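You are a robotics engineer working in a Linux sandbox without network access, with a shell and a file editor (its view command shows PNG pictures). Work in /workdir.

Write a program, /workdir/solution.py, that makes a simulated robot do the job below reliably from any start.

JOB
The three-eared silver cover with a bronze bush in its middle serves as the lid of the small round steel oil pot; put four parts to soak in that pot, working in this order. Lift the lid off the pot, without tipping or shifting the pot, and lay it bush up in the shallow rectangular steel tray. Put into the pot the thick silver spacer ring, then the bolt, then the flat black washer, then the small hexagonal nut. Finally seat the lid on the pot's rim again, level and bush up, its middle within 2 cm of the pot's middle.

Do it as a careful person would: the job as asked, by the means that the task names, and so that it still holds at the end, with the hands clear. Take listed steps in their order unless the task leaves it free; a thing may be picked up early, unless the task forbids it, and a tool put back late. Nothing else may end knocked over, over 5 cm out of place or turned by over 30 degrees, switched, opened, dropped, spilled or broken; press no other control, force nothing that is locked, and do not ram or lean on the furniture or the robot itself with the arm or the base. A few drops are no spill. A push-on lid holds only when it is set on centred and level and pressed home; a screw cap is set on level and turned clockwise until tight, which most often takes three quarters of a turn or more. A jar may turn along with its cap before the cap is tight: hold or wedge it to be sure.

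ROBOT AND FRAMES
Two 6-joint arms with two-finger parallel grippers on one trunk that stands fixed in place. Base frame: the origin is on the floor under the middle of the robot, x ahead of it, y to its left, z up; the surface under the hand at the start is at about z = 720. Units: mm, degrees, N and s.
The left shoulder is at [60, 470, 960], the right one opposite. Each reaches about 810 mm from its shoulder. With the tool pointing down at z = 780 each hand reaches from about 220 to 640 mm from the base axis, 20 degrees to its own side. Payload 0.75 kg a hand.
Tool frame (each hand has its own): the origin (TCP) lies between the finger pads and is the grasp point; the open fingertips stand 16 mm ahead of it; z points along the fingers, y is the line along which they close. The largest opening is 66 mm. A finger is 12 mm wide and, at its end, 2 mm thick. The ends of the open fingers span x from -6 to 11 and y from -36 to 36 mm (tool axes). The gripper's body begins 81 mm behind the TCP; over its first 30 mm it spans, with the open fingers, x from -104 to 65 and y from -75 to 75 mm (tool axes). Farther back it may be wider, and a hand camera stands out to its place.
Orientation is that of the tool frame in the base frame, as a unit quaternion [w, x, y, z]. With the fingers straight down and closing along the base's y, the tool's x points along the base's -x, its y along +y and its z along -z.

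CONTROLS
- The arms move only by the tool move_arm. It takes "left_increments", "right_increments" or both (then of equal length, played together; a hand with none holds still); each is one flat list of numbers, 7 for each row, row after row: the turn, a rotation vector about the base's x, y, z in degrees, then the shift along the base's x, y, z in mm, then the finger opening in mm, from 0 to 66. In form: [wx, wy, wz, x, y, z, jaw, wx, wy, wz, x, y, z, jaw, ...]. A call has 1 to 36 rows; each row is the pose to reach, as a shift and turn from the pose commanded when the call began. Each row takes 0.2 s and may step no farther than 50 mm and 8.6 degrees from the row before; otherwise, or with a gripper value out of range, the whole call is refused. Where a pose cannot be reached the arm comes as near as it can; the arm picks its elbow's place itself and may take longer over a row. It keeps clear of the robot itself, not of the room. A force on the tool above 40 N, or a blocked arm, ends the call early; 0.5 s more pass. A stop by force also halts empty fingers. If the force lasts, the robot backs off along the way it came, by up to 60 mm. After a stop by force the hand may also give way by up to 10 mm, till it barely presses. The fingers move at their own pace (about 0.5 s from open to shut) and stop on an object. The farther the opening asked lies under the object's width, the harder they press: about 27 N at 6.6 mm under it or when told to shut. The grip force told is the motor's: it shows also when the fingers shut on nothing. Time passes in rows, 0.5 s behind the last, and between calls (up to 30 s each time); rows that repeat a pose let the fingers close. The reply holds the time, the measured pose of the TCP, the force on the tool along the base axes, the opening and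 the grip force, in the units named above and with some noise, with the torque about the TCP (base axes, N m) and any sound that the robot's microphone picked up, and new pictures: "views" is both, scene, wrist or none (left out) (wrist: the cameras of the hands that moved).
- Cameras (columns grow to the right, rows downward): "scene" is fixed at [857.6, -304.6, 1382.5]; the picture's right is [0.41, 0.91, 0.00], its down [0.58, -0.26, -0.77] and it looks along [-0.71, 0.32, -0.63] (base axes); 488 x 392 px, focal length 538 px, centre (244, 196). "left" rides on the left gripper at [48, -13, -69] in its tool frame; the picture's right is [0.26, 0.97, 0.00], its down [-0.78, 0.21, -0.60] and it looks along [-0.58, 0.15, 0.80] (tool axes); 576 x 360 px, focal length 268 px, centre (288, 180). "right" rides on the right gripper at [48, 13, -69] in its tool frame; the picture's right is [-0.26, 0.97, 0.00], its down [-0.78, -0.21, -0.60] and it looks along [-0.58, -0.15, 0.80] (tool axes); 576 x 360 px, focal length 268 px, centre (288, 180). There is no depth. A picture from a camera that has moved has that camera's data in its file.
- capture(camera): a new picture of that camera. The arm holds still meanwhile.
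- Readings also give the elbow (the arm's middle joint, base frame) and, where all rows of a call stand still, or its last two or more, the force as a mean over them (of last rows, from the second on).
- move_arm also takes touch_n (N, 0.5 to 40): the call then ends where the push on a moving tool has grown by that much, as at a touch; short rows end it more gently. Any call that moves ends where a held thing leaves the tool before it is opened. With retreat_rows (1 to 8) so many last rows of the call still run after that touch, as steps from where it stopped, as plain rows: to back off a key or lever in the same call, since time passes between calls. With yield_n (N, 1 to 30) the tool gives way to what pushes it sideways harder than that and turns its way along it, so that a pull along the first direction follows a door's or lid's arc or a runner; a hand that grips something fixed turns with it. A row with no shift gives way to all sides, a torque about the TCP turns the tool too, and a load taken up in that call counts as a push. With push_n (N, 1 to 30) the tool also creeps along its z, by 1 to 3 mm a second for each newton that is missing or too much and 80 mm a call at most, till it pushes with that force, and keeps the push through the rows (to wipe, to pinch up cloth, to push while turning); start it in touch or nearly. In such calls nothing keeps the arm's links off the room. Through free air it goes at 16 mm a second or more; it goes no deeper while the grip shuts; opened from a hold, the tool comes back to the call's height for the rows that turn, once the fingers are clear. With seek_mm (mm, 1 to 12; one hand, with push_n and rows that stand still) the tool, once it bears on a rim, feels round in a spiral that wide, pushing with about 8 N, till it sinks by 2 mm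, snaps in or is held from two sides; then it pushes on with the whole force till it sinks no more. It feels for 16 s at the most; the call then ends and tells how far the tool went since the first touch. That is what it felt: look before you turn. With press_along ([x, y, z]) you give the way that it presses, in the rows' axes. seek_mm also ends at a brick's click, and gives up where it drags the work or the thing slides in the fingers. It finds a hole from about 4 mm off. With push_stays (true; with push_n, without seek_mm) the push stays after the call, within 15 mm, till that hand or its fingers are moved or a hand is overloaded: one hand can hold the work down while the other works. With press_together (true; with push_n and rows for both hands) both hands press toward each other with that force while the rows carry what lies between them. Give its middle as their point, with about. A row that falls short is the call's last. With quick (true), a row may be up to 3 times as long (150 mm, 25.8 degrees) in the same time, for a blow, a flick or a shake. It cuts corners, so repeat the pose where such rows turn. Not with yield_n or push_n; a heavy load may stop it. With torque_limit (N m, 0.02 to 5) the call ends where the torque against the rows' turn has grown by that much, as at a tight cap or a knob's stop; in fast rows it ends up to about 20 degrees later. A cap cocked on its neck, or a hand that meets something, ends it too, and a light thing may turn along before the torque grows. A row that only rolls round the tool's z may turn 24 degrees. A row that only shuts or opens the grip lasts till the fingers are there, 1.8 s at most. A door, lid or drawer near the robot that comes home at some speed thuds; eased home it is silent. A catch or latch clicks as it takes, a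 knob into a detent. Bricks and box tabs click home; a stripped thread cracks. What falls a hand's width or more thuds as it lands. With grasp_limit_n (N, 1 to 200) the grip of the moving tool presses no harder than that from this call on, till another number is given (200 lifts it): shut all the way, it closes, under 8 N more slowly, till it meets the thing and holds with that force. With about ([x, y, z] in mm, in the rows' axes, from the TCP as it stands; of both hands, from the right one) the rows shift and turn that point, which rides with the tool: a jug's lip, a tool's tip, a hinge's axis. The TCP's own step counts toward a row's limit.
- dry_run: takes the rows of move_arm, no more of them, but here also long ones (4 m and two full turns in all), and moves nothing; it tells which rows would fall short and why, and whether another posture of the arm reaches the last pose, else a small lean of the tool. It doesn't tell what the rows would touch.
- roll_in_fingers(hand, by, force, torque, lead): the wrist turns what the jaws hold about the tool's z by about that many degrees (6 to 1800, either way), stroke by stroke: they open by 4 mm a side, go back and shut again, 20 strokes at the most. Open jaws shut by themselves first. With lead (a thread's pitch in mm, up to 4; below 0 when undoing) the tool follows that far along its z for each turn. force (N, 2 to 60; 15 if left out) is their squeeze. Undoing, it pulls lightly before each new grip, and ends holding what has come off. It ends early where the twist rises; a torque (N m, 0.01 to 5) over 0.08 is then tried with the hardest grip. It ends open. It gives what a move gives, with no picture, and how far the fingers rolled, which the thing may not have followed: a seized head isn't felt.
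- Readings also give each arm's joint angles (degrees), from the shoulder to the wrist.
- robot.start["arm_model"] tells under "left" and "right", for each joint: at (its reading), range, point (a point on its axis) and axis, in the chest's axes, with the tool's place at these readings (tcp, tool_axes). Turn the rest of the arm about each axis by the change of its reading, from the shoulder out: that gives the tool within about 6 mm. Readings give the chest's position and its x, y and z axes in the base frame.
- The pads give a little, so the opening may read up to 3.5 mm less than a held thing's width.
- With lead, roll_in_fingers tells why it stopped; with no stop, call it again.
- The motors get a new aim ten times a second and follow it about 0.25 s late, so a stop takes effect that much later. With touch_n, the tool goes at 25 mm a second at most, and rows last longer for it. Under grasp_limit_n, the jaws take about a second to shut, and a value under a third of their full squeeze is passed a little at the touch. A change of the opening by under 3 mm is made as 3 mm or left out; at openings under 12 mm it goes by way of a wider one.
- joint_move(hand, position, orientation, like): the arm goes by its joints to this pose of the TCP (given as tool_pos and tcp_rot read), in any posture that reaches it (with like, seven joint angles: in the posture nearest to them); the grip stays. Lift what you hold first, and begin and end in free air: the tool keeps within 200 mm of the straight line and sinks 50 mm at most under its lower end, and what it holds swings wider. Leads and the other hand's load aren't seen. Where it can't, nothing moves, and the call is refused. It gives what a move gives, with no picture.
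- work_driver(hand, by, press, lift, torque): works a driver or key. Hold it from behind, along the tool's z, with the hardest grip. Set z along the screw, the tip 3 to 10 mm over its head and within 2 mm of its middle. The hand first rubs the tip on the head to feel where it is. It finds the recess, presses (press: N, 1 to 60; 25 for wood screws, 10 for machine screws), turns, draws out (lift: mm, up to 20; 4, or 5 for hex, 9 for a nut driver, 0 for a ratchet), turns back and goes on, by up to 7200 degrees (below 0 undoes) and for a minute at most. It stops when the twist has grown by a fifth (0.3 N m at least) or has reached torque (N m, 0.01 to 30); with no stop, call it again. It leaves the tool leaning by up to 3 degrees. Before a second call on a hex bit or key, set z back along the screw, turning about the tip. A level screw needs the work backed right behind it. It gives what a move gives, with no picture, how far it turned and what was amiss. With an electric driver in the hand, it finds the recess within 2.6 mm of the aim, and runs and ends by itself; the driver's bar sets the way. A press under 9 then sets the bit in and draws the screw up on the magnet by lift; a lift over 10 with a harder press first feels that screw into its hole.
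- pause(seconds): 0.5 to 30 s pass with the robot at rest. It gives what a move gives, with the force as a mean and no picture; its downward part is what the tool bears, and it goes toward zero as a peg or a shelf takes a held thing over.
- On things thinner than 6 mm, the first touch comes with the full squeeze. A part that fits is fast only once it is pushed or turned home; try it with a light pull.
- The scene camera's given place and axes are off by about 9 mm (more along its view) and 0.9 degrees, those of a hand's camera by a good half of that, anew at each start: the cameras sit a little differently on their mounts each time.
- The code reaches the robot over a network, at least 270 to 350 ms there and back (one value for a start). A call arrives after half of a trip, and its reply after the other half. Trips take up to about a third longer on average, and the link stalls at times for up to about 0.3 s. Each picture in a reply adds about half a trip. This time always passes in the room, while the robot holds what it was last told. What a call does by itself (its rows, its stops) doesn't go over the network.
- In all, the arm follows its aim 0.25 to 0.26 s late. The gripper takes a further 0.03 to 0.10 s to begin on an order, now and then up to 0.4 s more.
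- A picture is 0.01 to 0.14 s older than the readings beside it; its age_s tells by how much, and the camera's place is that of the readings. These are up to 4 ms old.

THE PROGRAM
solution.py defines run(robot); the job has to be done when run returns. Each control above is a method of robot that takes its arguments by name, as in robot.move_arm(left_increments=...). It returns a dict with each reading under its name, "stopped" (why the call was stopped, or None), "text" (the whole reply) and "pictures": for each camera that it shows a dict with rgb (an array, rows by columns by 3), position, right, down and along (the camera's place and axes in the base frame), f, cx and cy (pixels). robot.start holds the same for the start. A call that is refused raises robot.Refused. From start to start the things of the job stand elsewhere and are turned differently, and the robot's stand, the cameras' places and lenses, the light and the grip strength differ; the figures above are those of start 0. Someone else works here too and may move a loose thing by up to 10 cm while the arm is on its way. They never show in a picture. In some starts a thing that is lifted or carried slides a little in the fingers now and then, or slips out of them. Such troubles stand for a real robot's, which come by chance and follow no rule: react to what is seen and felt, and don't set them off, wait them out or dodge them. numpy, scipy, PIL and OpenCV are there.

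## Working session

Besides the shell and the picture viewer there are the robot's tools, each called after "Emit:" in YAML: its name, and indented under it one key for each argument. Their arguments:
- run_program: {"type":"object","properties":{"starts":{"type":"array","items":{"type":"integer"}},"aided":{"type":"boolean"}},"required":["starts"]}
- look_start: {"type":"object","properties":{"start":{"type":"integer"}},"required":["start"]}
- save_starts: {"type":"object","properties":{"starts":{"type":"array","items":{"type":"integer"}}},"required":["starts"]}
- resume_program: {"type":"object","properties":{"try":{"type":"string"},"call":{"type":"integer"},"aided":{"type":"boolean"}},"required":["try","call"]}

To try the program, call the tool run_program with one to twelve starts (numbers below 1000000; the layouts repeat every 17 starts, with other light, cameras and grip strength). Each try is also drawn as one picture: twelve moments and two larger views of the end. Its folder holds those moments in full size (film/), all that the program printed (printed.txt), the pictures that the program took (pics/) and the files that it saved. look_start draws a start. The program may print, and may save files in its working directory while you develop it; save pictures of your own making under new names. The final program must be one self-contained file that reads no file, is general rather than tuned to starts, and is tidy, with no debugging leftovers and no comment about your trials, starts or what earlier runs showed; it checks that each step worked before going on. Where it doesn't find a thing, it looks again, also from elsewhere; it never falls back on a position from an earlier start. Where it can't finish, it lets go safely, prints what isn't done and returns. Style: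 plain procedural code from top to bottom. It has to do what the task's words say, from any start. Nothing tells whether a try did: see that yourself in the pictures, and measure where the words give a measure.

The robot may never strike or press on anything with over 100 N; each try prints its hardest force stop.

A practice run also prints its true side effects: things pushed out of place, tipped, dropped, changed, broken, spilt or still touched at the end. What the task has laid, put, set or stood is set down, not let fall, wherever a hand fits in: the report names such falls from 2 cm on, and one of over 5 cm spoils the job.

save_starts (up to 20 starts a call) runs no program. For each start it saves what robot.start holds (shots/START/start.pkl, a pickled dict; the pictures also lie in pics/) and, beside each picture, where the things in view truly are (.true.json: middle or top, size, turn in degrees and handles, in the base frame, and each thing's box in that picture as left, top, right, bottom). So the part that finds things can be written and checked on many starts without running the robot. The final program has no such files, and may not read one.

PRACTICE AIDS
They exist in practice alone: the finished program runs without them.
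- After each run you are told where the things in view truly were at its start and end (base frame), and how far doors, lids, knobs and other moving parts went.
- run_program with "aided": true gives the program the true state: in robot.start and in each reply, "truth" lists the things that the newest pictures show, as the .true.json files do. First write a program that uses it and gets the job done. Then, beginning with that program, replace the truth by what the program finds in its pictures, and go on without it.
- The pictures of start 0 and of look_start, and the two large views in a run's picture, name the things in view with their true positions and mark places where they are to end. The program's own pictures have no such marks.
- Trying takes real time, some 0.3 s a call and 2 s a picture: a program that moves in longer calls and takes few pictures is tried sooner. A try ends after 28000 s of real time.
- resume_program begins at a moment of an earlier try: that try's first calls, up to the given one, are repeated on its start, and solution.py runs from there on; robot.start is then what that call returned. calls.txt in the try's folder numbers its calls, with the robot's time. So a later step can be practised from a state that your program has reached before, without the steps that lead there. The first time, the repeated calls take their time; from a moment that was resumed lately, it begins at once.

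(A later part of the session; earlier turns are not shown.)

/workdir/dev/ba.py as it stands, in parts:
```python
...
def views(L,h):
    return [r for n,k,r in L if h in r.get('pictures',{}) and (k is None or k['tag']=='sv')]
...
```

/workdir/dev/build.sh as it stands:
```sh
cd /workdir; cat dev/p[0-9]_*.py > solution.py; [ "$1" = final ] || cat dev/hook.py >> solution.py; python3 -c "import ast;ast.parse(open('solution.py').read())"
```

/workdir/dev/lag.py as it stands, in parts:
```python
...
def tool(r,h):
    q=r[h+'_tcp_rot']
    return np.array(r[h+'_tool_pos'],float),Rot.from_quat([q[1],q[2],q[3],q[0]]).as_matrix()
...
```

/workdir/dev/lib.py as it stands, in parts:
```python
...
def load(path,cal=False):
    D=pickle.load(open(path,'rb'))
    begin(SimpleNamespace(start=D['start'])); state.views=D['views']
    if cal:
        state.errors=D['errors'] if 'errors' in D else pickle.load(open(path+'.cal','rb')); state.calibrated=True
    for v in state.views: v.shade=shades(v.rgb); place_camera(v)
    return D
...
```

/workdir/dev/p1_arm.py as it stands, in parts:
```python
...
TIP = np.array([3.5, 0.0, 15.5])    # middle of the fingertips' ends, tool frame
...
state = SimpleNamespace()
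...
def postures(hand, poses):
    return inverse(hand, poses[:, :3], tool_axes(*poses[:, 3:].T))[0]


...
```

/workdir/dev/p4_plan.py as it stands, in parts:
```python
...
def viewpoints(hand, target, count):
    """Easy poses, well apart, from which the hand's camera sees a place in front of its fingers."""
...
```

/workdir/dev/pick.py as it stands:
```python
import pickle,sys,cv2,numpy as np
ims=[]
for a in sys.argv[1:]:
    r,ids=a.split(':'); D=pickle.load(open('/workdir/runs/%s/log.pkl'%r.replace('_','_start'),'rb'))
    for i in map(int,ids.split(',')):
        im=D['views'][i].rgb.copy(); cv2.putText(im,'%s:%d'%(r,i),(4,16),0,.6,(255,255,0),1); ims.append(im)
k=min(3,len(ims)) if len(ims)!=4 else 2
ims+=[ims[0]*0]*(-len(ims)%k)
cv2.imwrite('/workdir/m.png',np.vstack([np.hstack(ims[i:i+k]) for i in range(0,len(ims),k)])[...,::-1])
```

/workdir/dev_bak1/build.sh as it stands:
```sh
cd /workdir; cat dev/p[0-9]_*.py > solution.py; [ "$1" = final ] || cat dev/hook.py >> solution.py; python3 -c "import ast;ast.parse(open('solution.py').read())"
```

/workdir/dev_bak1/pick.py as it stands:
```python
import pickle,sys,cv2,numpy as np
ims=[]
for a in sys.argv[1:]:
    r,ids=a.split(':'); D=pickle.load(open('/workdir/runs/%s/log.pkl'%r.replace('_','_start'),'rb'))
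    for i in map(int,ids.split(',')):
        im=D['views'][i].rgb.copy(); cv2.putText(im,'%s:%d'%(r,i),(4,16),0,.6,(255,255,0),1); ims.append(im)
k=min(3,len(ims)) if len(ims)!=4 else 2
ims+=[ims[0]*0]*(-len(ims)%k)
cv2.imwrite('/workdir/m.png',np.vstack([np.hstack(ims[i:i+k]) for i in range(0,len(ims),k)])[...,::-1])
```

View /workdir/m.png

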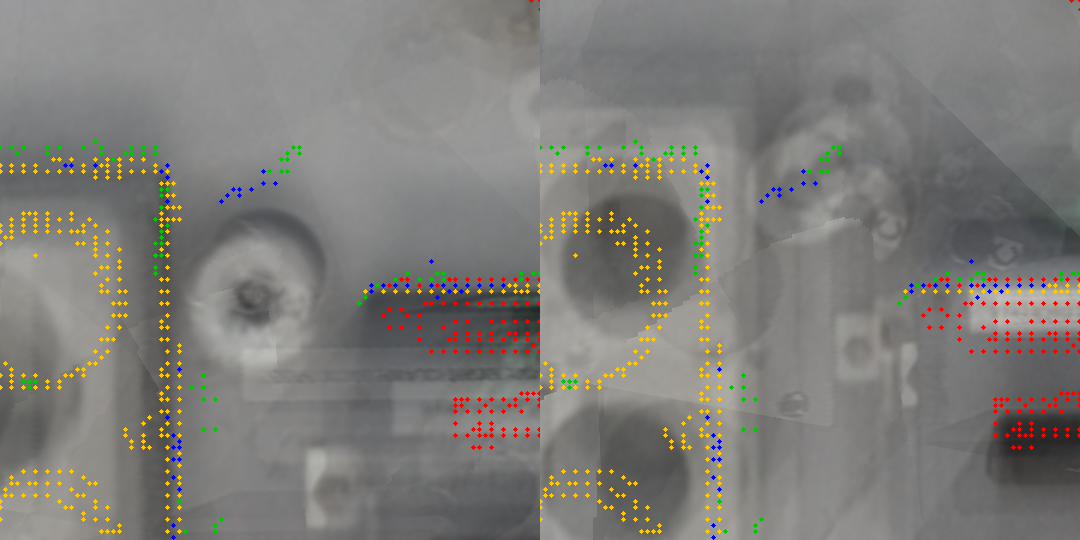

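```bash
cd /workdir && cat > dev/t26.py <<'E'
exec(open('/workdir/dev/lib.py').read())
D=load('/workdir/runs/016_start37/log.pkl',True); state.bench=b=D['bench']
P=viewpoints('right',np.array([477.9,-293.3,719.8]),3)
for p in P: print(p, postures('right',p[None])[0])
for i in (67,68,69): v=state.views[i]; print(v.tcp+v.tool@TIP, v.angles)
for k,t in D['truth'].items():
    if t['centre'][2]+t['size'][2]/2>800: print(k,t['centre'],t['size'])
E
python3 dev/t26.py; python3 dev/pick.py 016_37:67,68,69
```

```text
[ 454.87 -303.03  894.8    22.92    0.      0.  ] [22.93 19.18 93.12  0.   67.75 -0.04]
[ 450.38 -197.47  865.78  -37.08   20.    -20.  ] [ 44.14  42.07  64.55 -21.67  91.4   87.68]
[ 527.46 -379.81  865.78   82.92   20.     20.  ] [  1.71  42.07  64.54  21.67  91.4  -87.76]
[ 454.57 -304.56  894.55] [22.1 19.2 93.4  2.4 69.   0.7]
[ 451.87 -195.5   865.84] [ 43.4  42.4  64.2 -19.2  92.5  88.8]
[ 527.02 -379.25  885.89] [  0.8  39.7  65.   24.7  93.3 -88. ]Traceback (most recent call last):
  File "/workdir/dev/t26.py", line 7, in <module>
    if t['centre'][2]+t['size'][2]/2>800: print(k,t['centre'],t['size'])
                      ~^^^^^^^^
KeyError: 'size'
```

View /workdir/m.png

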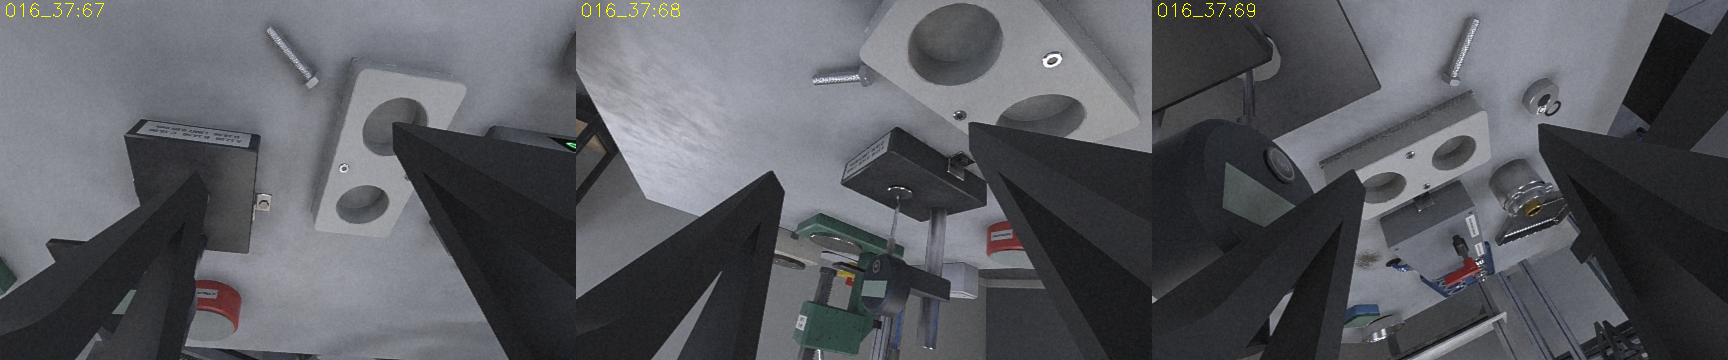

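```bash
cd /workdir && bash dev/build.sh final && cmp solution.py good_v1.py; wc -l dev/p*.py solution.py && cat dev/p1_arm.py
```

```text
   313 dev/p1_arm.py
   124 dev/p2_cal.py
   138 dev/p3_see.py
   176 dev/p4_plan.py
   343 dev/p5_job.py
     9 dev/pick.py
    19 dev/plat.py
  1094 solution.py
  2216 total
from types import SimpleNamespace

import cv2
import numpy as np
from scipy.fft import fft2, ifft2, next_fast_len
from scipy.spatial import cKDTree
from scipy.spatial.distance import cdist
from scipy.spatial.transform import Rotation

HANDS = ("left", "right")
JOINTS = [0, 1, 3, 4, 5, 6]     # the readings list a seventh joint that never moves
TIP = np.array([3.5, 0.0, 15.5])    # middle of the fingertips' ends, tool frame
OPEN = 66.0
BENCH = 720.0   # roughly; it is measured in the pictures
DOWN = np.diag([-1.0, 1, -1])
UP = np.array([0.0, 0, 1, 0, 0, 0])
# how far each soft joint stays behind its command: degrees, and degrees for each N m of the arm's weight
FRICTION = np.array([0.1, 0.5, 0.36, 0.12, 0.17, 0.13])
LOAD_FRICTION = np.array([0, 0.085, 0, 0, 0, 0])
SAG = np.array([0, 0.17, 0.1, 0, 0, 0])

state = SimpleNamespace()


# ---------------------------------------------------------------- kinematics

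def turn(degrees):
    """Rotation matrices from rotation vectors in degrees."""
    return Rotation.from_rotvec(degrees, degrees=True).as_matrix()


def turn_between(start, end):
    return Rotation.from_matrix(end @ start.T).as_rotvec(degrees=True)


def tool_axes(yaw, tilt=0.0, lean=0.0):
    """Fingers down, camera facing yaw; tilt swings the tips forward, lean to the left."""
    angles = np.stack(np.broadcast_arrays(yaw, np.negative(tilt), lean), -1)
    return Rotation.from_euler("ZYX", angles, degrees=True).as_matrix() @ DOWN


def forward(hand, angles):
    """Fingertip place, tool axes, and each joint's point and axis, for one or many postures."""
    arm = state.arms[hand]
    angles = np.asarray(angles, float)
    rot = np.broadcast_to(np.eye(3), angles.shape[:-1] + (3, 3))
    shift = np.zeros(angles.shape[:-1] + (3,))
    points, axes = [], []
    for j in range(6):
        point = rot @ arm.points[j] + shift
        points.append(point)
        axes.append(rot @ arm.axes[j])
        rot = rot @ turn((angles[..., j, None] - arm.at[j]) * arm.axes[j])
        shift = point - rot @ arm.points[j]
    return rot @ arm.tip + shift, rot @ arm.tool, np.stack(points, -2), np.stack(axes, -2)


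def inverse(hand, tips, axes):
    """Postures (elbow up, wrist unflipped) for many poses, and which of them were reached."""
    tips, axes = np.atleast_2d(tips), np.reshape(axes, (-1, 3, 3))
    arm = state.arms[hand]
    side = arm.axes[0][2]
    out = tips - 215 * axes[:, :, 2] - arm.points[1]
    bearing = np.degrees(np.arctan2(out[:, 1], out[:, 0]))
    facing = np.degrees(np.arctan2(-axes[:, 0, 1], axes[:, 1, 1]))
    angles = np.tile([0.0, 20, 90, 0, 70, 0], (len(tips), 1))
    angles[:, 0] = side * bearing
    angles[:, 5] = side * wrap(bearing - facing)
    for _ in range(20):
        at, rot, points, pivots = forward(hand, angles)
        twist = Rotation.from_matrix(axes @ rot.transpose(0, 2, 1)).as_rotvec()
        error = np.hstack([tips - at, 200 * twist])
        if np.abs(error).max() < 0.02:
            break
        jac = np.concatenate([np.cross(pivots, at[:, None] - points), 200 * pivots], 2)
        normal = jac @ jac.transpose(0, 2, 1) + 50 * np.eye(6)
        step = np.degrees(np.linalg.solve(normal, jac @ error[..., None])[..., 0])
        angles += step * np.minimum(1, 25 / np.abs(step).max(1, keepdims=True).clip(1e-9))
    return angles, np.abs(error).max(1) < 0.5


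def wrap(degrees):
    return (degrees + 180) % 360 - 180


def strain(hand, poses):
    """How awkward each pose is for the arm; endless where it has no room left in a joint."""
    angles, reached = inverse(hand, poses[:, :3], tool_axes(*poses[:, 3:].T))
    low, high = [-170, -95, 41, -75, 14, -160], [170, 66, 165, 75, 118, 160]
    _, _, elbow, forearm, wrist, roll = angles.T
    cost = (np.maximum(56 - elbow, 0) / 8) ** 2 + (np.maximum(35 - wrist, 0) / 12) ** 2
    cost += (forearm / 50) ** 2 + (roll / 90) ** 2
    return np.where(reached & np.all((angles > low) & (angles < high), 1), cost, np.inf)


def gravity_torque(points, axes, tip):
    """Rough torque of the arm's own weight about each joint (N m)."""
    ends = np.concatenate([points[..., 1:, :], tip[..., None, :]], -2)
    middles = (ends[..., :-1, :] + ends[..., 1:, :]) / 2
    weights = np.triu(np.tile([7.8, 3.4, 3.9, 1.2, 7.8], (6, 1)), -1)
    levers = (middles[..., None, :, :] - points[..., None, :]) / 1000
    return np.einsum("jk,...jki,...ji->...j", weights, np.cross(levers, [0, 0, -1]), axes)


def misread(errors, torque):
    """Degrees by which each joint truly stands beyond its reading."""
    return errors[:6] + torque * np.array([0, errors[6], errors[7], 0, 0, 0])


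def correction(errors, points, axes, torque):
    """Turn and shift that carry a pose as it is read into the pose as it truly is."""
    offsets = misread(errors, torque)
    rot = np.broadcast_to(np.eye(3), points.shape[:-2] + (3, 3))
    shift = np.zeros(points.shape[:-2] + (3,))
    for j in range(5, -1, -1):
        step = turn(axes[..., j, :] * offsets[..., j, None])
        pivot = points[..., j, :]
        shift = pivot + np.einsum("...ij,...j->...i", step, shift - pivot)
        rot = step @ rot
    return rot, shift


def correction_at(hand, angles):
    tip, _, points, axes = forward(hand, angles)
    return correction(state.errors[hand], points, axes, gravity_torque(points, axes, tip))


def read_pose(hand):
    """TCP and tool axes as the motors tell them."""
    w, x, y, z = state.reply[hand + "_tcp_rot"]
    return np.array(state.reply[hand + "_tool_pos"], float), Rotation.from_quat([x, y, z, w]).as_matrix()


def read_angles(hand):
    return np.array(state.reply[hand + "_joint angles"], float)[JOINTS]


def true_pose(hand):
    """Fingertip place and tool axes after calibration."""
    tcp, axes = read_pose(hand)
    rot, shift = correction_at(hand, read_angles(hand))
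    return rot @ (tcp + axes @ TIP) + shift, rot @ axes


def pose_now(hand):
    """The true pose as fingertip x, y, z, then yaw, tilt, lean."""
    tip, axes = true_pose(hand)
    yaw, pitch, lean = Rotation.from_matrix(axes @ DOWN).as_euler("ZYX", degrees=True)
    aim = state.aim[hand][3]
    return np.r_[tip, aim + wrap(yaw - aim), -pitch, lean]


def postures(hand, poses):
    return inverse(hand, poses[:, :3], tool_axes(*poses[:, 3:].T))[0]


def commands(hand, angles, ways=0.0):
    """The TCP poses to ask for so that the joints truly get to these angles, each moving its way (+1 or -1)."""
    tip, _, points, axes = forward(hand, angles)
    torque = gravity_torque(points, axes, tip)
    trailing = ways * (FRICTION + LOAD_FRICTION * abs(torque)) - SAG * torque
    tips, axes, _, _ = forward(hand, angles - misread(state.errors[hand], torque) + trailing)
    return list(zip(tips - axes @ TIP, axes))


# -------------------------------------------------------------------- motion

def begin(robot):
    start = robot.start
    state.robot, state.reply = robot, start
    chest, chest_axes = np.array(start["chest position"]), np.array(start["chest axes"])
    state.arms = {}
    for hand in HANDS:
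        model = start["arm_model"][hand]
        axes = np.array(model["axis"])[JOINTS] @ chest_axes
        tool = Rotation.from_matrix((np.array(model["tool_axes"]) @ chest_axes).T).as_matrix()
        state.arms[hand] = SimpleNamespace(
            at=np.array(model["at"])[JOINTS], tool=tool,
            points=np.array(model["point"])[JOINTS] @ chest_axes + chest,
            axes=axes / np.linalg.norm(axes, axis=1, keepdims=True),
            tip=np.array(model["tcp"]) @ chest_axes + chest + tool @ TIP)
    state.errors = {hand: np.zeros(14) for hand in HANDS}
    state.aim = {hand: np.r_[true_pose(hand)[0], 0, 0, 0] for hand in HANDS}
    state.command = {hand: resting_command(hand) for hand in HANDS}
    state.jaw = {hand: OPEN for hand in HANDS}
    state.views, state.calibrated = [], False


def resting_command(hand):
    """The command under which the arm stays where it is without pressing on anything."""
    return commands(hand, postures(hand, pose_now(hand)[None]))[0]


def rows_for(hand, way):
    tcp, rot = state.command[hand]
    return {hand + "_increments": [float(value) for place, frame in way
                                   for value in (*turn_between(rot, frame), *(place - tcp), state.jaw[hand])]}


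def send(hand, way):
    """One call of move_arm; False if the arm was stopped or fell short."""
    state.reply = state.robot.move_arm(**rows_for(hand, way))
    whole = not state.reply["stopped"] and "as far as the arm can" not in state.reply["text"]
    state.command[hand] = way[-1] if whole else resting_command(hand)
    return whole


def within_reach(hand, pose, longest=588.0):
    """The pose, drawn toward the shoulder if the wrist would be too far from it."""
    out = pose[:3] - 215 * tool_axes(*pose[3:])[:, 2] - state.arms[hand].points[1]
    spare = np.sqrt(max(longest ** 2 - out[2] ** 2, 1.0)) / np.hypot(*out[:2])
    return pose - np.r_[out[:2] * max(1 - spare, 0), 0, 0, 0, 0]


def way_to(hand, poses, step):
    """Commands, one for each row, that ease the hand from where it is through the given poses."""
    last = pose_now(hand)
    line = [last]
    for pose in poses:
        change = pose - last
        count = int(1.5 * max(np.linalg.norm(change[:3]) / step, np.linalg.norm(change[3:]) / 8)) + 2
        line += [within_reach(hand, last + change * np.sin(np.pi / 2 * (i + 1) / count) ** 2) for i in range(count)]
        last = pose
    angles = postures(hand, np.array(line))
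    ways, standing = np.zeros_like(angles), angles[0]
    for i in range(1, len(angles)):
        moves = abs(angles[i] - standing) > 0.12
        ways[i] = np.where(moves, np.sign(angles[i] - standing), ways[i - 1])
        standing = np.where(moves, angles[i], standing)
    way, (tcp, rot) = [], state.command[hand]
    for place, frame in commands(hand, angles, ways)[1:]:
        twist = turn_between(rot, frame)
        count = int(max(np.linalg.norm(place - tcp) / 48, np.linalg.norm(twist) / 8.5)) + 1
        way += [(tcp + (place - tcp) * i / count, turn(twist * i / count) @ rot) for i in range(1, count + 1)]
        tcp, rot = place, frame
    return way + [way[-1]]


def follow(hand, poses, step):
    """Go through poses (fingertip x, y, z, then yaw, tilt, lean); False if that was cut short."""
    way = way_to(hand, poses, step)
    state.aim[hand] = within_reach(hand, poses[-1])
    return all(send(hand, way[i:i + 30]) for i in range(0, len(way), 30))


def trim(hand):
    """After a move in free air, book most of the miss on the command, so that the next move makes up for it."""
    (tip, axes), aim, (tcp, rot) = true_pose(hand), state.aim[hand], state.command[hand]
    state.command[hand] = tcp + 0.7 * (tip - aim[:3]), turn(0.7 * turn_between(tool_axes(*aim[3:]), axes)) @ rot


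def width(hand):
    return state.reply[hand + "_gripper_width"]


def move(hand, *poses, step=32.0):
    """A move through free air. It ends where a load slips out; after another stop it goes on more slowly."""
    goal = np.array(poses[-1], float)
    for attempt in range(3):
        if follow(hand, np.array(poses, float), step / (1 + attempt)):
            trim(hand)
            return
        if follow(hand, [within_reach(hand, pose_now(hand) + 20 * UP, 575)], 8):
            trim(hand)
        if width(hand) < 3:
            return
        poses = [goal + max(state.aim[hand][2] - goal[2], 0) * UP, goal]
    raise RuntimeError(f"the {hand} arm is stopped on its way")


def lower(hand, pose):
    """Go slowly down to a pose. Returns how far above it the hand stays, as when something is in the way."""
    whole = follow(hand, [pose], 8)
    short = true_pose(hand)[0][2] - pose[2]
    if whole and short < 2:
        trim(hand)
    return short


def feel_down(hand, pose):
    """Lower in short steps to a pose, or until something is in the way. True if it is."""
    top = true_pose(hand)[0][2]
    for z in np.linspace(top, pose[2], max(int((top - pose[2]) / 4), 0) + 2)[1:]:
        if lower(hand, np.r_[pose[:2], z, pose[3:]]) > 4.5:
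            return True
    return False


def rise(hand, by):
    move(hand, pose_now(hand) + by * UP, step=10)


def set_jaw(hand, opening):
    """Let the arm come to rest where it is, then open or shut the fingers."""
    rest = resting_command(hand)
    send(hand, [rest])
    state.jaw[hand] = float(opening)
    send(hand, [rest] * 3)


def look(hand):
    """Take a picture with a hand's camera and keep it with the arm's posture."""
    picture = state.robot.capture(camera=hand)["pictures"][hand]
    frame = np.array([picture["right"], picture["down"], picture["along"]], float).T
    view = SimpleNamespace(
        hand=hand, rgb=np.ascontiguousarray(picture["rgb"]), f=picture["f"],
        centre=np.array([picture["cx"], picture["cy"]]) - 0.5,
        read_place=np.array(picture["position"], float), read_axes=Rotation.from_matrix(frame).as_matrix(),
        angles=read_angles(hand), read_tool=read_pose(hand), width=width(hand))
    view.shade = shades(view.rgb)
    place_camera(view)
    state.views.append(view)
    return view
```

```bash
cd /workdir && cat dev/p4_plan.py
```

```text
# ------------------------------------------------------------------ planning

def grip(width, opening, height, radius, period, tilt, lean, slant):
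    """Width across the fingers; their opening on the way down; their height over the thing's foot; its radius;
    the turn after which it grips alike; and how many degrees of tilt, lean and slant it readily bears."""
    return SimpleNamespace(width=width, opening=opening, height=height, radius=radius, period=period,
                           tilt=tilt, lean=lean, slant=slant)


GRIPS = {
    "lid": grip(52, 66, 11.5, 50, 0, 12, 2, 0.01),
    "spacer": grip(42, 60, 8, 21, 0, 10, 4, 9),
    "bolt": grip(10, 26, 1.5, 31, 180, 12, 7, 14),
    "washer": grip(25, 40, 2, 12.5, 0, 4, 1, 25),
    "nut": grip(16, 32, 1.5, 9.5, 60, 10, 5, 25),
}
POT_INSIDE, POT_HEIGHT, FLOOR = 37.0, 50.0, 4.0


def map_clutter(views):
    """Points where the views agree on an edge: the outlines of whatever else stands on the bench."""
    xs, ys = np.arange(228.0, 740, 2), np.arange(-500.0, 500, 2)
    found = []
    for z in state.bench + np.arange(0.0, 100, 4):
        total, own, count = 0, 0, 0
        for view in views:
            signed, _, seen = edges(view, xs, ys, z)
            total, own, count = total + signed, own + abs(signed) ** 2, count + seen.astype(int)
        agreement = (abs(total) ** 2 - own) / np.maximum(count * (count - 1), 20)
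        i, j = np.nonzero(agreement > 0.5)
        found.append(np.c_[xs[i], ys[j], np.full(len(i), z), agreement[i, j]])
    found = np.vstack(found)
    points, wins = found[:, :3], 0
    for view in views:      # of the points on one ray, only the one most agreed on is real
        column, row = pixels(view, points).round().astype(int).T
        inside = np.flatnonzero((column >= 0) & (column < view.open.shape[1]) & (row >= 0) & (row < len(view.open)))
        inside = inside[view.open[row[inside], column[inside]] > 0]
        best, votes = np.zeros(view.open.shape, np.float32), np.zeros(len(points))
        np.maximum.at(best, (row[inside], column[inside]), found[inside, 3])
        best = cv2.dilate(best, np.ones((3, 3)))
        votes[inside] = np.where(found[inside, 3] > best[row[inside], column[inside]] - 0.04, 1, -1)
        wins = wins + votes
    points = points[wins > 0]
    for name, thing in state.things.items():
        own_height = (points[:, 2] > state.bench + 3) & (points[:, 2] < thing.place[2] + KINDS[name].top + 9)
        points = points[from_outline(thing, points[:, 0] + 1j * points[:, 1]) > np.where(own_height, 12, 2)]
    points = points[np.unique(points // 4, axis=0, return_index=True)[1]]
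    return points[cKDTree(points).query_ball_point(points, 10, return_length=True) > 4]


def from_outline(thing, points):
    """How far points (x + iy) lie outside a thing, seen from above."""
    return KINDS[thing.name].outline((points - complex(*thing.place[:2])) * np.exp(-1j * np.radians(thing.yaw)))


def circle(middle, radius, count=24):
    angles = np.linspace(0, 2 * np.pi, count, endpoint=False)
    return middle + radius * np.c_[np.cos(angles), np.sin(angles), np.zeros(count)]


def obstacles(near, besides):
    """Top points of the clutter and of the job's things round a place."""
    ticks = np.arange(-150.0, 150, 3)
    grid = (near[0] + ticks[:, None] + 1j * (near[1] + ticks)).ravel()
    points = [state.clutter[np.hypot(*(state.clutter - near)[:, :2].T) < 150]]
    for name, thing in state.things.items():
        if name not in besides:
            edge = grid[abs(from_outline(thing, grid) + 1) < 1.5]
            points.append(np.c_[edge.real, edge.imag, np.full(len(edge), thing.place[2] + KINDS[name].top)])
    return np.vstack(points)


def gaps(points, poses, opening):
    """For each pose, the distances from the gripper to the points; below zero where it is in their way."""
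    local = np.einsum("npi,nij->npj", points - poses[:, None, :3], tool_axes(*poses[:, 3:].T))
    x, y, back = local[..., 0], abs(local[..., 1]), -local[..., 2]
    fingers = np.max([-back, (-4.5 - 0.44 * back - x) / 1.09, (x - 4.5 - 0.25 * back) / 1.03,
                      (y - opening / 2 - 1 - np.minimum(0.53 * back, 29)) / 1.13], 0)
    body = np.max([82 - back, -112 - x, x - 64, y - 78], 0)
    return np.minimum(fingers, body)


def room(points, poses, opening):
    """The gap to the nearest few points, so that a single false point counts little."""
    far = np.full((len(poses), 4), 99.0)
    return np.sort(np.hstack([gaps(points, poses, opening), far]), 1)[:, :4].mean(1)


def crowding(points, poses, opening):
    """The cost of coming near the points, the bench's edge or the robot's stand, or of reaching over tall things."""
    height = points[:, 2] - state.bench
    flat, standing, tall = points[height < 7], points[height >= 7], points[height > 28]
    feet = (standing - [0, 0, state.bench]) * [1, 1, 0.4] + [0, 0, state.bench]
    stand = np.array([[186, y, z] for y in np.arange(-520, 520, 25) for z in (780, 805, 830)], float)
    return ((np.maximum(10 - room(np.vstack([standing, feet]), poses, opening), 0) / 2.5) ** 2
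            + np.clip(5 - room(flat, poses, opening), 0, 5) / 3
            + np.maximum(-room(tall * [1, 1, 0] + [0, 0, state.bench + 160], poses, opening), 0) / 80
            + (np.maximum(-gaps(stand, poses, opening).min(1), 0) / 4) ** 2)


def backed(pose, by):
    """Poses drawn back along their fingers."""
    pose = np.array(pose, float)
    pose[..., :3] -= by * tool_axes(*pose[..., 3:].T)[..., 2]
    return pose


def stances(hand, tip, yaws, tilts, leans, highest):
    """The poses with the fingertips at a place that the arm can hold there and above it, and their costs."""
    bearing = np.degrees(np.arctan2(*(tip - state.arms[hand].points[1])[1::-1]))
    poses = np.array([[*tip, bearing + wrap(yaw - bearing), tilt, lean]
                      for yaw in yaws for tilt in tilts for lean in leans])
    above = poses.copy()
    above[:, 2] = highest
    cost = np.maximum(strain(hand, poses), strain(hand, above))
    return poses[np.isfinite(cost)], cost[np.isfinite(cost)]


def plans(thing, goal, hands):
    """Ways to take a thing and to set it down with its foot at goal, best first: hand and the two poses."""
    model, found = GRIPS[thing.name], []
    every_yaw, tilts = np.arange(0.0, 360, 10), np.arange(-12.0, 43, 3)
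    yaws = thing.yaw + np.arange(0, 360, model.period) if model.period else every_yaw
    leans = np.arange(-24.0, 25, 6) if model.period else [0.0]
    carry = state.bench + POT_HEIGHT + 25 + model.height
    for hand in hands:
        takes, take_cost = stances(hand, thing.place + [0, 0, model.height], yaws, tilts, leans, thing.place[2] + 45)
        puts, put_cost = stances(hand, goal + [0, 0, model.height], every_yaw, tilts, leans, carry)
        if not len(takes) or not len(puts):
            continue
        take_cost += (takes[:, 4] / model.tilt) ** 2 + (takes[:, 5] / model.lean) ** 2
        besides = ["lid", "pot"] if thing.name == "lid" else [thing.name]
        take_cost += crowding(obstacles(thing.place, besides), takes, model.opening)
        put_cost += (puts[:, 4] / 12) ** 2 + (puts[:, 5] / 8) ** 2
        put_cost += crowding(obstacles(goal, [thing.name, "pot"]), puts, model.width + 8)
        slant = cdist(takes[:, 4:], puts[:, 4:]) / model.slant
        swing = cdist(takes[:, 3:4], puts[:, 3:4]) / (25 if thing.name == "lid" else 120)
        cost = take_cost[:, None] + put_cost + slant ** 2 + swing ** 2
        found += [(row.min(), hand, take, puts[row.argmin()]) for take, row in zip(takes, cost) if row.min() < 1000]
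    return [plan[1:] for plan in sorted(found, key=lambda plan: plan[0])]


def allowed(hand, pose):
    """Whether the robot's own check lets the hand come down to a pose."""
    line = np.array([within_reach(hand, backed(pose, 150), 570), backed(pose, 40), pose])
    return "would fall short" not in state.robot.dry_run(**rows_for(hand, commands(hand, postures(hand, line))))["text"]


def seat_in_pot(name, pose, hang):
    """The pose moved to where the fingers get deepest into the pot, with room for them and for the part."""
    model, pot = GRIPS[name], state.things["pot"].place
    rim = circle(pot + [0, 0, POT_HEIGHT], POT_INSIDE, 72)
    shifts = np.mgrid[-9:10, -9:10].reshape(2, -1).T
    shifts = shifts[np.hypot(*shifts.T) <= np.clip(POT_INSIDE - model.radius - 8, 0, 9)]
    for z in np.arange(pot[2] + FLOOR + hang, pot[2] + POT_HEIGHT):
        poses = np.array([[*(pot[:2] + shift), z, *pose[3:]] for shift in shifts])
        gap = gaps(rim, poses, model.width + 3).min(1)
        if gap.max() > 2:
            break
    return poses[np.argmax(np.minimum(gap, 7) - 0.05 * np.hypot(*shifts.T))]


def viewpoints(hand, target, count):
    """Easy poses, well apart, from which the hand's camera sees a place in front of its fingers."""
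    bearing = np.degrees(np.arctan2(*(target - state.arms[hand].points[1])[1::-1]))
    poses = np.array([[0, 0, 0, bearing + yaw, tilt, lean] for yaw in range(-60, 61, 20)
                      for tilt in range(-20, 41, 10) for lean in range(-20, 21, 10)], float)
    poses[:, :3] = target + tool_axes(*poses[:, 3:].T) @ [25, 0, -175]
    cost = strain(hand, poses) + (poses[:, 4] / 25) ** 2 + (poses[:, 5] / 25) ** 2 + 99 * (poses[:, 0] < 220)
    chosen = []
    while len(chosen) < count and cost.min() < 99:
        chosen.append(poses[cost.argmin()])
        cost = cost + np.maximum(110 - np.linalg.norm(poses[:, :3] - chosen[-1][:3], axis=1), 0) / 15
    return chosen
```

```bash
cd /workdir && cat dev/p5_job.py
```

```text
# ------------------------------------------------------------------- the job

PARTS = ("spacer", "bolt", "washer", "nut")
TRIES = 7
# the right hand's poses for looking over the bench; the left hand's mirror them
SURVEY = [(300, -290, 950, -20, -15, 0), (290, -290, 970, 80, -20, 0), (360, -190, 980, 50, -20, 0),
          (280, -130, 970, 80, -25, 0), (440, -110, 930, 150, 0, 0), (330, -40, 950, 50, -3, 0),
          (330, -50, 880, 20, 20, 20), (340, -150, 860, 10, 0, -20), (430, -130, 930, -70, 0, 0),
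          (320, -130, 980, 20, -25, 0)]
MIDDLE = np.array([440.0, 0.0])     # of the bench within reach
PARKED = (320, -330, 980, 0, 0, 0)
MIRROR = {"left": np.array([1.0, -1, 1, -1, 1, -1]), "right": np.ones(6)}


def other(hand):
    return HANDS[hand == "left"]


def travel(hand, pose):
    """Take an empty hand to a pose, above everything on the bench, with the other hand out of the way."""
    park(other(hand))
    start, end = state.aim[hand].copy(), np.array(pose, float)
    start[2] = max(start[2], state.bench + 140)
    end[2] = max(end[2], min(start[2], state.bench + 200))
    move(hand, *(within_reach(hand, point, 572) for point in (start, end, np.array(pose, float))))


def park(hand):
    goal, start = PARKED * MIRROR[hand], state.aim[hand].copy()
    if not np.allclose(start[:3], goal[:3]):
        start[2] = max(start[2], state.bench + 200)
        move(hand, within_reach(hand, start, 572), goal)


def survey():
    """Look over the whole bench with both hands."""
    views = []
    for hand in reversed(HANDS):
        travel(hand, SURVEY[0] * MIRROR[hand])
        for pose in SURVEY:
            move(hand, pose * MIRROR[hand])
            views.append(look(hand))
    return views


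def look_round(place, count=3):
    """Pictures of a place from several sides, by the nearer hand."""
    hand, views = HANDS[int(place[1] < 0)], []
    state.jaw[hand] = OPEN
    for pose in viewpoints(hand, place, count):
        travel(hand, pose)
        views.append(look(hand))
    return views


def watch(hand, place):
    """A picture of a place from the side, by the hand that is out of the way."""
    pose = PARKED * MIRROR[hand]
    out = (place - pose[:3])[:2]
    apart = min(np.hypot(*out), 260)
    pose[:3] = *(place[:2] - apart * out / np.hypot(*out)), state.bench + 230
    pose[3] = np.degrees(np.arctan2(out[1], out[0]))
    pose[4] = np.degrees(np.arctan2(apart, pose[2] - place[2])) - 25
    state.jaw[hand] = OPEN
    move(hand, pose)
    view = look(hand)
    park(hand)
    return view


def still_there(name, view):
    """Whether a picture from the side shows the pot's rim, or the tray's rim or foot, where it is expected."""
    known = state.things[name]
    if name == "pot":
        seen = find(name, [view], known.place, 30, state.bench, sure=0.5)
        return seen is not None and np.linalg.norm(seen.place - known.place) < 7
    return any(best_match(name, [view], known.place, 4, base, [known.yaw]).score > 0.17
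               for base in (state.bench, state.bench - KINDS[name].height))


def clear_of(*names):
    """A test for points (x + iy) that lie outside these things."""
    return lambda points: np.min([from_outline(state.things[name], points) for name in names], 0) > 0


def spot(name, views, near, within):
    """A thing as the views show it within a square round a place, wherever it can stand; or None."""
    if name == "lid":
        found = [find(name, views, near, within, state.bench + base) for base in (POT_HEIGHT, FLOOR)]
        lid = max(filter(None, found), key=lambda thing: thing.score, default=None)
        return lid and at_best_height(lid, views, 12)
    if name in PARTS:
        return (find(name, views, near, within, state.bench, clear_of("tray", "pot", "lid"))
                or find(name, views, near, within, state.bench + FLOOR, clear_of("pot", "lid")))
    return find(name, views, near, within, state.bench)


def seek(name, near):
    """Look for a thing again: round a place, then all over the bench. True if it is found."""
    thing = spot(name, look_round(near), near, 130) or spot(name, survey(), MIDDLE, 450)
    if thing:
        note(thing)
    return bool(thing)


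def search(name, near):
    if not seek(name, near):
        raise RuntimeError(f"the {name} is nowhere to be seen")


def note(thing):
    """Keep where a thing is. Until the pot is opened, a lid that lies high up also tells where the pot is."""
    state.things[thing.name] = thing
    if thing.name == "lid" and not state.opened and thing.place[2] > state.bench + POT_HEIGHT - 15:
        state.things["pot"] = SimpleNamespace(name="pot", place=np.r_[thing.place[:2], state.bench], yaw=0.0)


def take_stock():
    """Calibrate arms and cameras on the bench itself, then find the job's things and the clutter."""
    views = survey()
    calibrate(views)
    calibrate(views)
    for name in ("lid", "tray", *PARTS):
        thing = spot(name, views, MIDDLE, 450)
        if not thing:
            views = survey()
            thing = spot(name, views, MIDDLE, 450)
        if not thing:
            raise RuntimeError(f"the {name} is nowhere to be seen")
        if name == "lid":
            state.bench = thing.place[2] - POT_HEIGHT
        note(thing)
    state.clutter = map_clutter(views)


def holds(hand, name):
    return -5.5 < width(hand) - GRIPS[name].width < 3.5


def close_in(hand, name, pose):
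    """Bring the open fingers over a thing, looking twice. Returns the corrected pose of the grip, or None."""
    model, known = GRIPS[name], state.things[name]
    state.jaw[hand] = model.opening
    travel(hand, backed(pose, 85))
    move(hand, backed(pose, 55), step=10)
    seen = find(name, [look(hand)], known.place, 30, known.place[2], sure=0.75)
    if not seen:
        return None
    turned = (seen.yaw - known.yaw + model.period / 2) % model.period - model.period / 2 if model.period else 0
    if name == "nut" and abs(turned) > 12:      # from close by, its facets can pass for its sides
        seen.yaw, turned = known.yaw, 0
    if np.linalg.norm(seen.place - known.place) > 10 or abs(turned) > 12:
        return None
    move(hand, backed(pose + np.r_[seen.place - known.place, turned, 0, 0], 22), step=10)
    seen = best_match(name, [look(hand)], seen.place, 2, seen.place[2], [seen.yaw])
    if seen.score < 0.55 * KINDS[name].enough:
        return None
    note(seen)
    return pose + np.r_[seen.place - known.place, turned, 0, 0]


def take(hand, name, pose):
    """Grip a thing and lift it a little. True if the hand holds it."""
    corner = 4.5 * abs(np.sin(np.radians(pose[4]))) + GRIPS[name].width / 2 * abs(np.sin(np.radians(pose[5])))
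    pose = close_in(hand, name, pose + corner * UP)
    if pose is None or lower(hand, pose) > 5:
        return False
    if name == "washer":
        feel_down(hand, pose - 10 * UP)
    set_jaw(hand, 0)
    gripped = pose_now(hand)
    state.held = SimpleNamespace(hand=hand, name=name, pose=gripped, hang=gripped[2] - state.things[name].place[2])
    if holds(hand, name):
        rise(hand, 15)
    return holds(hand, name)


def pick_up(name, goal):
    """Take a thing so that it can go to goal. Returns the hand and its pose at the goal."""
    for _ in range(TRIES):
        for hand, take_pose, put_pose in plans(state.things[name], goal, HANDS)[:40]:
            park(other(hand))
            if allowed(hand, take_pose) and allowed(hand, put_pose):
                break
        else:
            raise RuntimeError(f"the {name} is out of reach")
        if take(hand, name, take_pose):
            return hand, put_pose
        let_go(hand, GRIPS[name].opening)
        search(name, state.things[name].place)
    raise RuntimeError(f"the {name} can't be gripped")


def let_go(hand, opening):
    set_jaw(hand, opening)
    state.held = None
    rise(hand, 50)


def carry(hand, name, pose, clear=22):
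    """Bring the held thing over a pose, clear of all that stands under its way. True if it is still held."""
    start, end = state.aim[hand].copy(), pose.copy()
    under = cdist(state.clutter[:, :2], np.linspace(start[:2], end[:2], 30)).min(1) < GRIPS[name].radius + 20
    start[2] = end[2] = np.max(state.clutter[under, 2], initial=state.bench + POT_HEIGHT) + clear + state.held.hang
    if holds(hand, name):
        move(hand, start, end, step=22)
    return holds(hand, name)


def set_down(hand, name, pose):
    """Lower the held thing until it rests. True if it does so at about the height of the pose."""
    touched = lower(hand, pose + 7 * UP) > 4 or feel_down(hand, pose - 13 * UP)
    return touched and holds(hand, name) and true_pose(hand)[0][2] - pose[2] < 10


def put_back():
    """Lay the held thing down where it was taken. Returns where it is now, also if it has slipped out."""
    hand, name, pose = state.held.hand, state.held.name, state.held.pose
    if holds(hand, name):
        rise(hand, 15)
    if carry(hand, name, pose):
        set_down(hand, name, pose)
    place = np.r_[true_pose(hand)[0][:2], state.bench]
    let_go(hand, GRIPS[name].opening)
    return place


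def lower_lid(hand, pose, onto, goal):
    """Make sure that the tray or pot is still there, and lower the held lid onto it. True if it rests."""
    if not still_there(onto, watch(other(hand), goal)):
        return False
    tip = true_pose(hand)[0]
    lid = find("lid", [look(hand)], tip, 14, tip[2] - state.held.hang, sure=0.6)
    offset = lid.place - tip if lid else [0, 0, -state.held.hang]
    return set_down(hand, "lid", np.r_[goal - offset, pose[3:]])


def lay_lid(onto, height, slack):
    """Lay the lid on the middle of the tray or of the pot, level and within slack of that middle."""
    for _ in range(TRIES):
        goal = state.things[onto].place + [0, 0, height]
        hand, pose = pick_up("lid", goal)
        state.opened = True
        if carry(hand, "lid", pose, 45 if onto == "pot" else 22) and lower_lid(hand, pose, onto, goal):
            let_go(hand, OPEN)
            search("lid", goal)
        else:
            search("lid", put_back())
            search(onto, goal)
        miss = state.things["lid"].place - state.things[onto].place - [0, 0, height]
        if np.hypot(*miss[:2]) < slack and abs(miss[2]) < 4:
            return
    raise RuntimeError(f"the lid doesn't come to rest on the {onto}")


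def look_into_pot():
    """Find the open pot and return two pictures of its inside, from the same places as long as it isn't moved."""
    for _ in range(3):
        place = state.things["pot"].place
        if np.linalg.norm(place - state.pot_seen_at) > 12:
            state.pot_seen_at = place
        views = look_round(state.pot_seen_at + [0, 0, 20], 2)
        pot = find("pot", views, place, 12, state.bench)
        if pot:
            note(pot)
            xs, ys = pot.place[:2, None] + np.arange(-POT_INSIDE, POT_INSIDE + 1)
            return [from_above(view, view.shade, xs, ys, state.bench + 20)[0][..., 0] for view in views]
        search("pot", place)
    raise RuntimeError("the pot can't be looked into")


def gained(before, after):
    """Whether something new shows between two sets of pictures of the pot's inside."""
    ticks, near, area = np.arange(-POT_INSIDE, POT_INSIDE + 1), np.ones((3, 3)), 0
    inside = np.hypot(ticks[:, None], ticks) < POT_INSIDE - 4
    for old, new in zip(before, after):
        new = new - np.median((new - old)[inside])
        area += np.count_nonzero(inside & (np.maximum(new - cv2.dilate(old, near), cv2.erode(old, near) - new) > 0.15))
    return area > 40


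def lower_into_pot(hand, name, pose):
    """From above the pot, lower the held part as far into it as it goes. True if it is well below the rim."""
    pot, hang, rim = state.things["pot"].place, state.held.hang, state.bench + POT_HEIGHT
    seen = find("pot", [look(hand)], pot, 25, state.bench, sure=0.5)
    if not seen or np.linalg.norm(seen.place - pot) > 8:
        return False
    note(seen)
    pose = seat_in_pot(name, pose, hang)
    if lower(hand, np.r_[pose[:2], rim + hang + 3, pose[3:]]) < 5:
        feel_down(hand, pose)
    return holds(hand, name) and true_pose(hand)[0][2] - hang < rim - 6


def soak(name):
    """Put a part into the pot."""
    before = look_into_pot()
    for _ in range(TRIES):
        hand, pose = pick_up(name, state.things["pot"].place + [0, 0, 20])
        lowered = carry(hand, name, pose) and lower_into_pot(hand, name, pose)
        if lowered:
            let_go(hand, GRIPS[name].width + 4)
        place = state.things["pot"].place if lowered else put_back()
        after = look_into_pot()
        shows = gained(before, after)
        if (lowered and shows) or not seek(name, place):
            if not (lowered or shows):
                raise RuntimeError(f"the {name} is nowhere to be seen")
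            del state.things[name]
            return
        before = after
    raise RuntimeError(f"the {name} doesn't go into the pot")


def withdraw(robot):
    """Lay down whatever is still held and take both hands clear."""
    try:
        if state.held:
            put_back()
        for hand in HANDS:
            park(hand)
    except (RuntimeError, robot.Refused) as trouble:
        print(f"The hands are not clear: {trouble}.")


def run(robot):
    begin(robot)
    state.bench, state.things, state.opened, state.held, state.pot_seen_at = BENCH, {}, False, None, np.zeros(3)
    left_to_do = ["lay the lid in the tray", *(f"put the {name} into the pot" for name in PARTS), "seat the lid"]
    try:
        take_stock()
        lay_lid("tray", FLOOR, 20)
        left_to_do.pop(0)
        for name in PARTS:
            soak(name)
            left_to_do.pop(0)
        lay_lid("pot", POT_HEIGHT, 7)
        print("The four parts are in the pot and the lid is back on it.")
    except (RuntimeError, robot.Refused) as trouble:
        print(f"Stopped: {trouble}. Not done: {'; '.join(left_to_do)}.")
    withdraw(robot)
```

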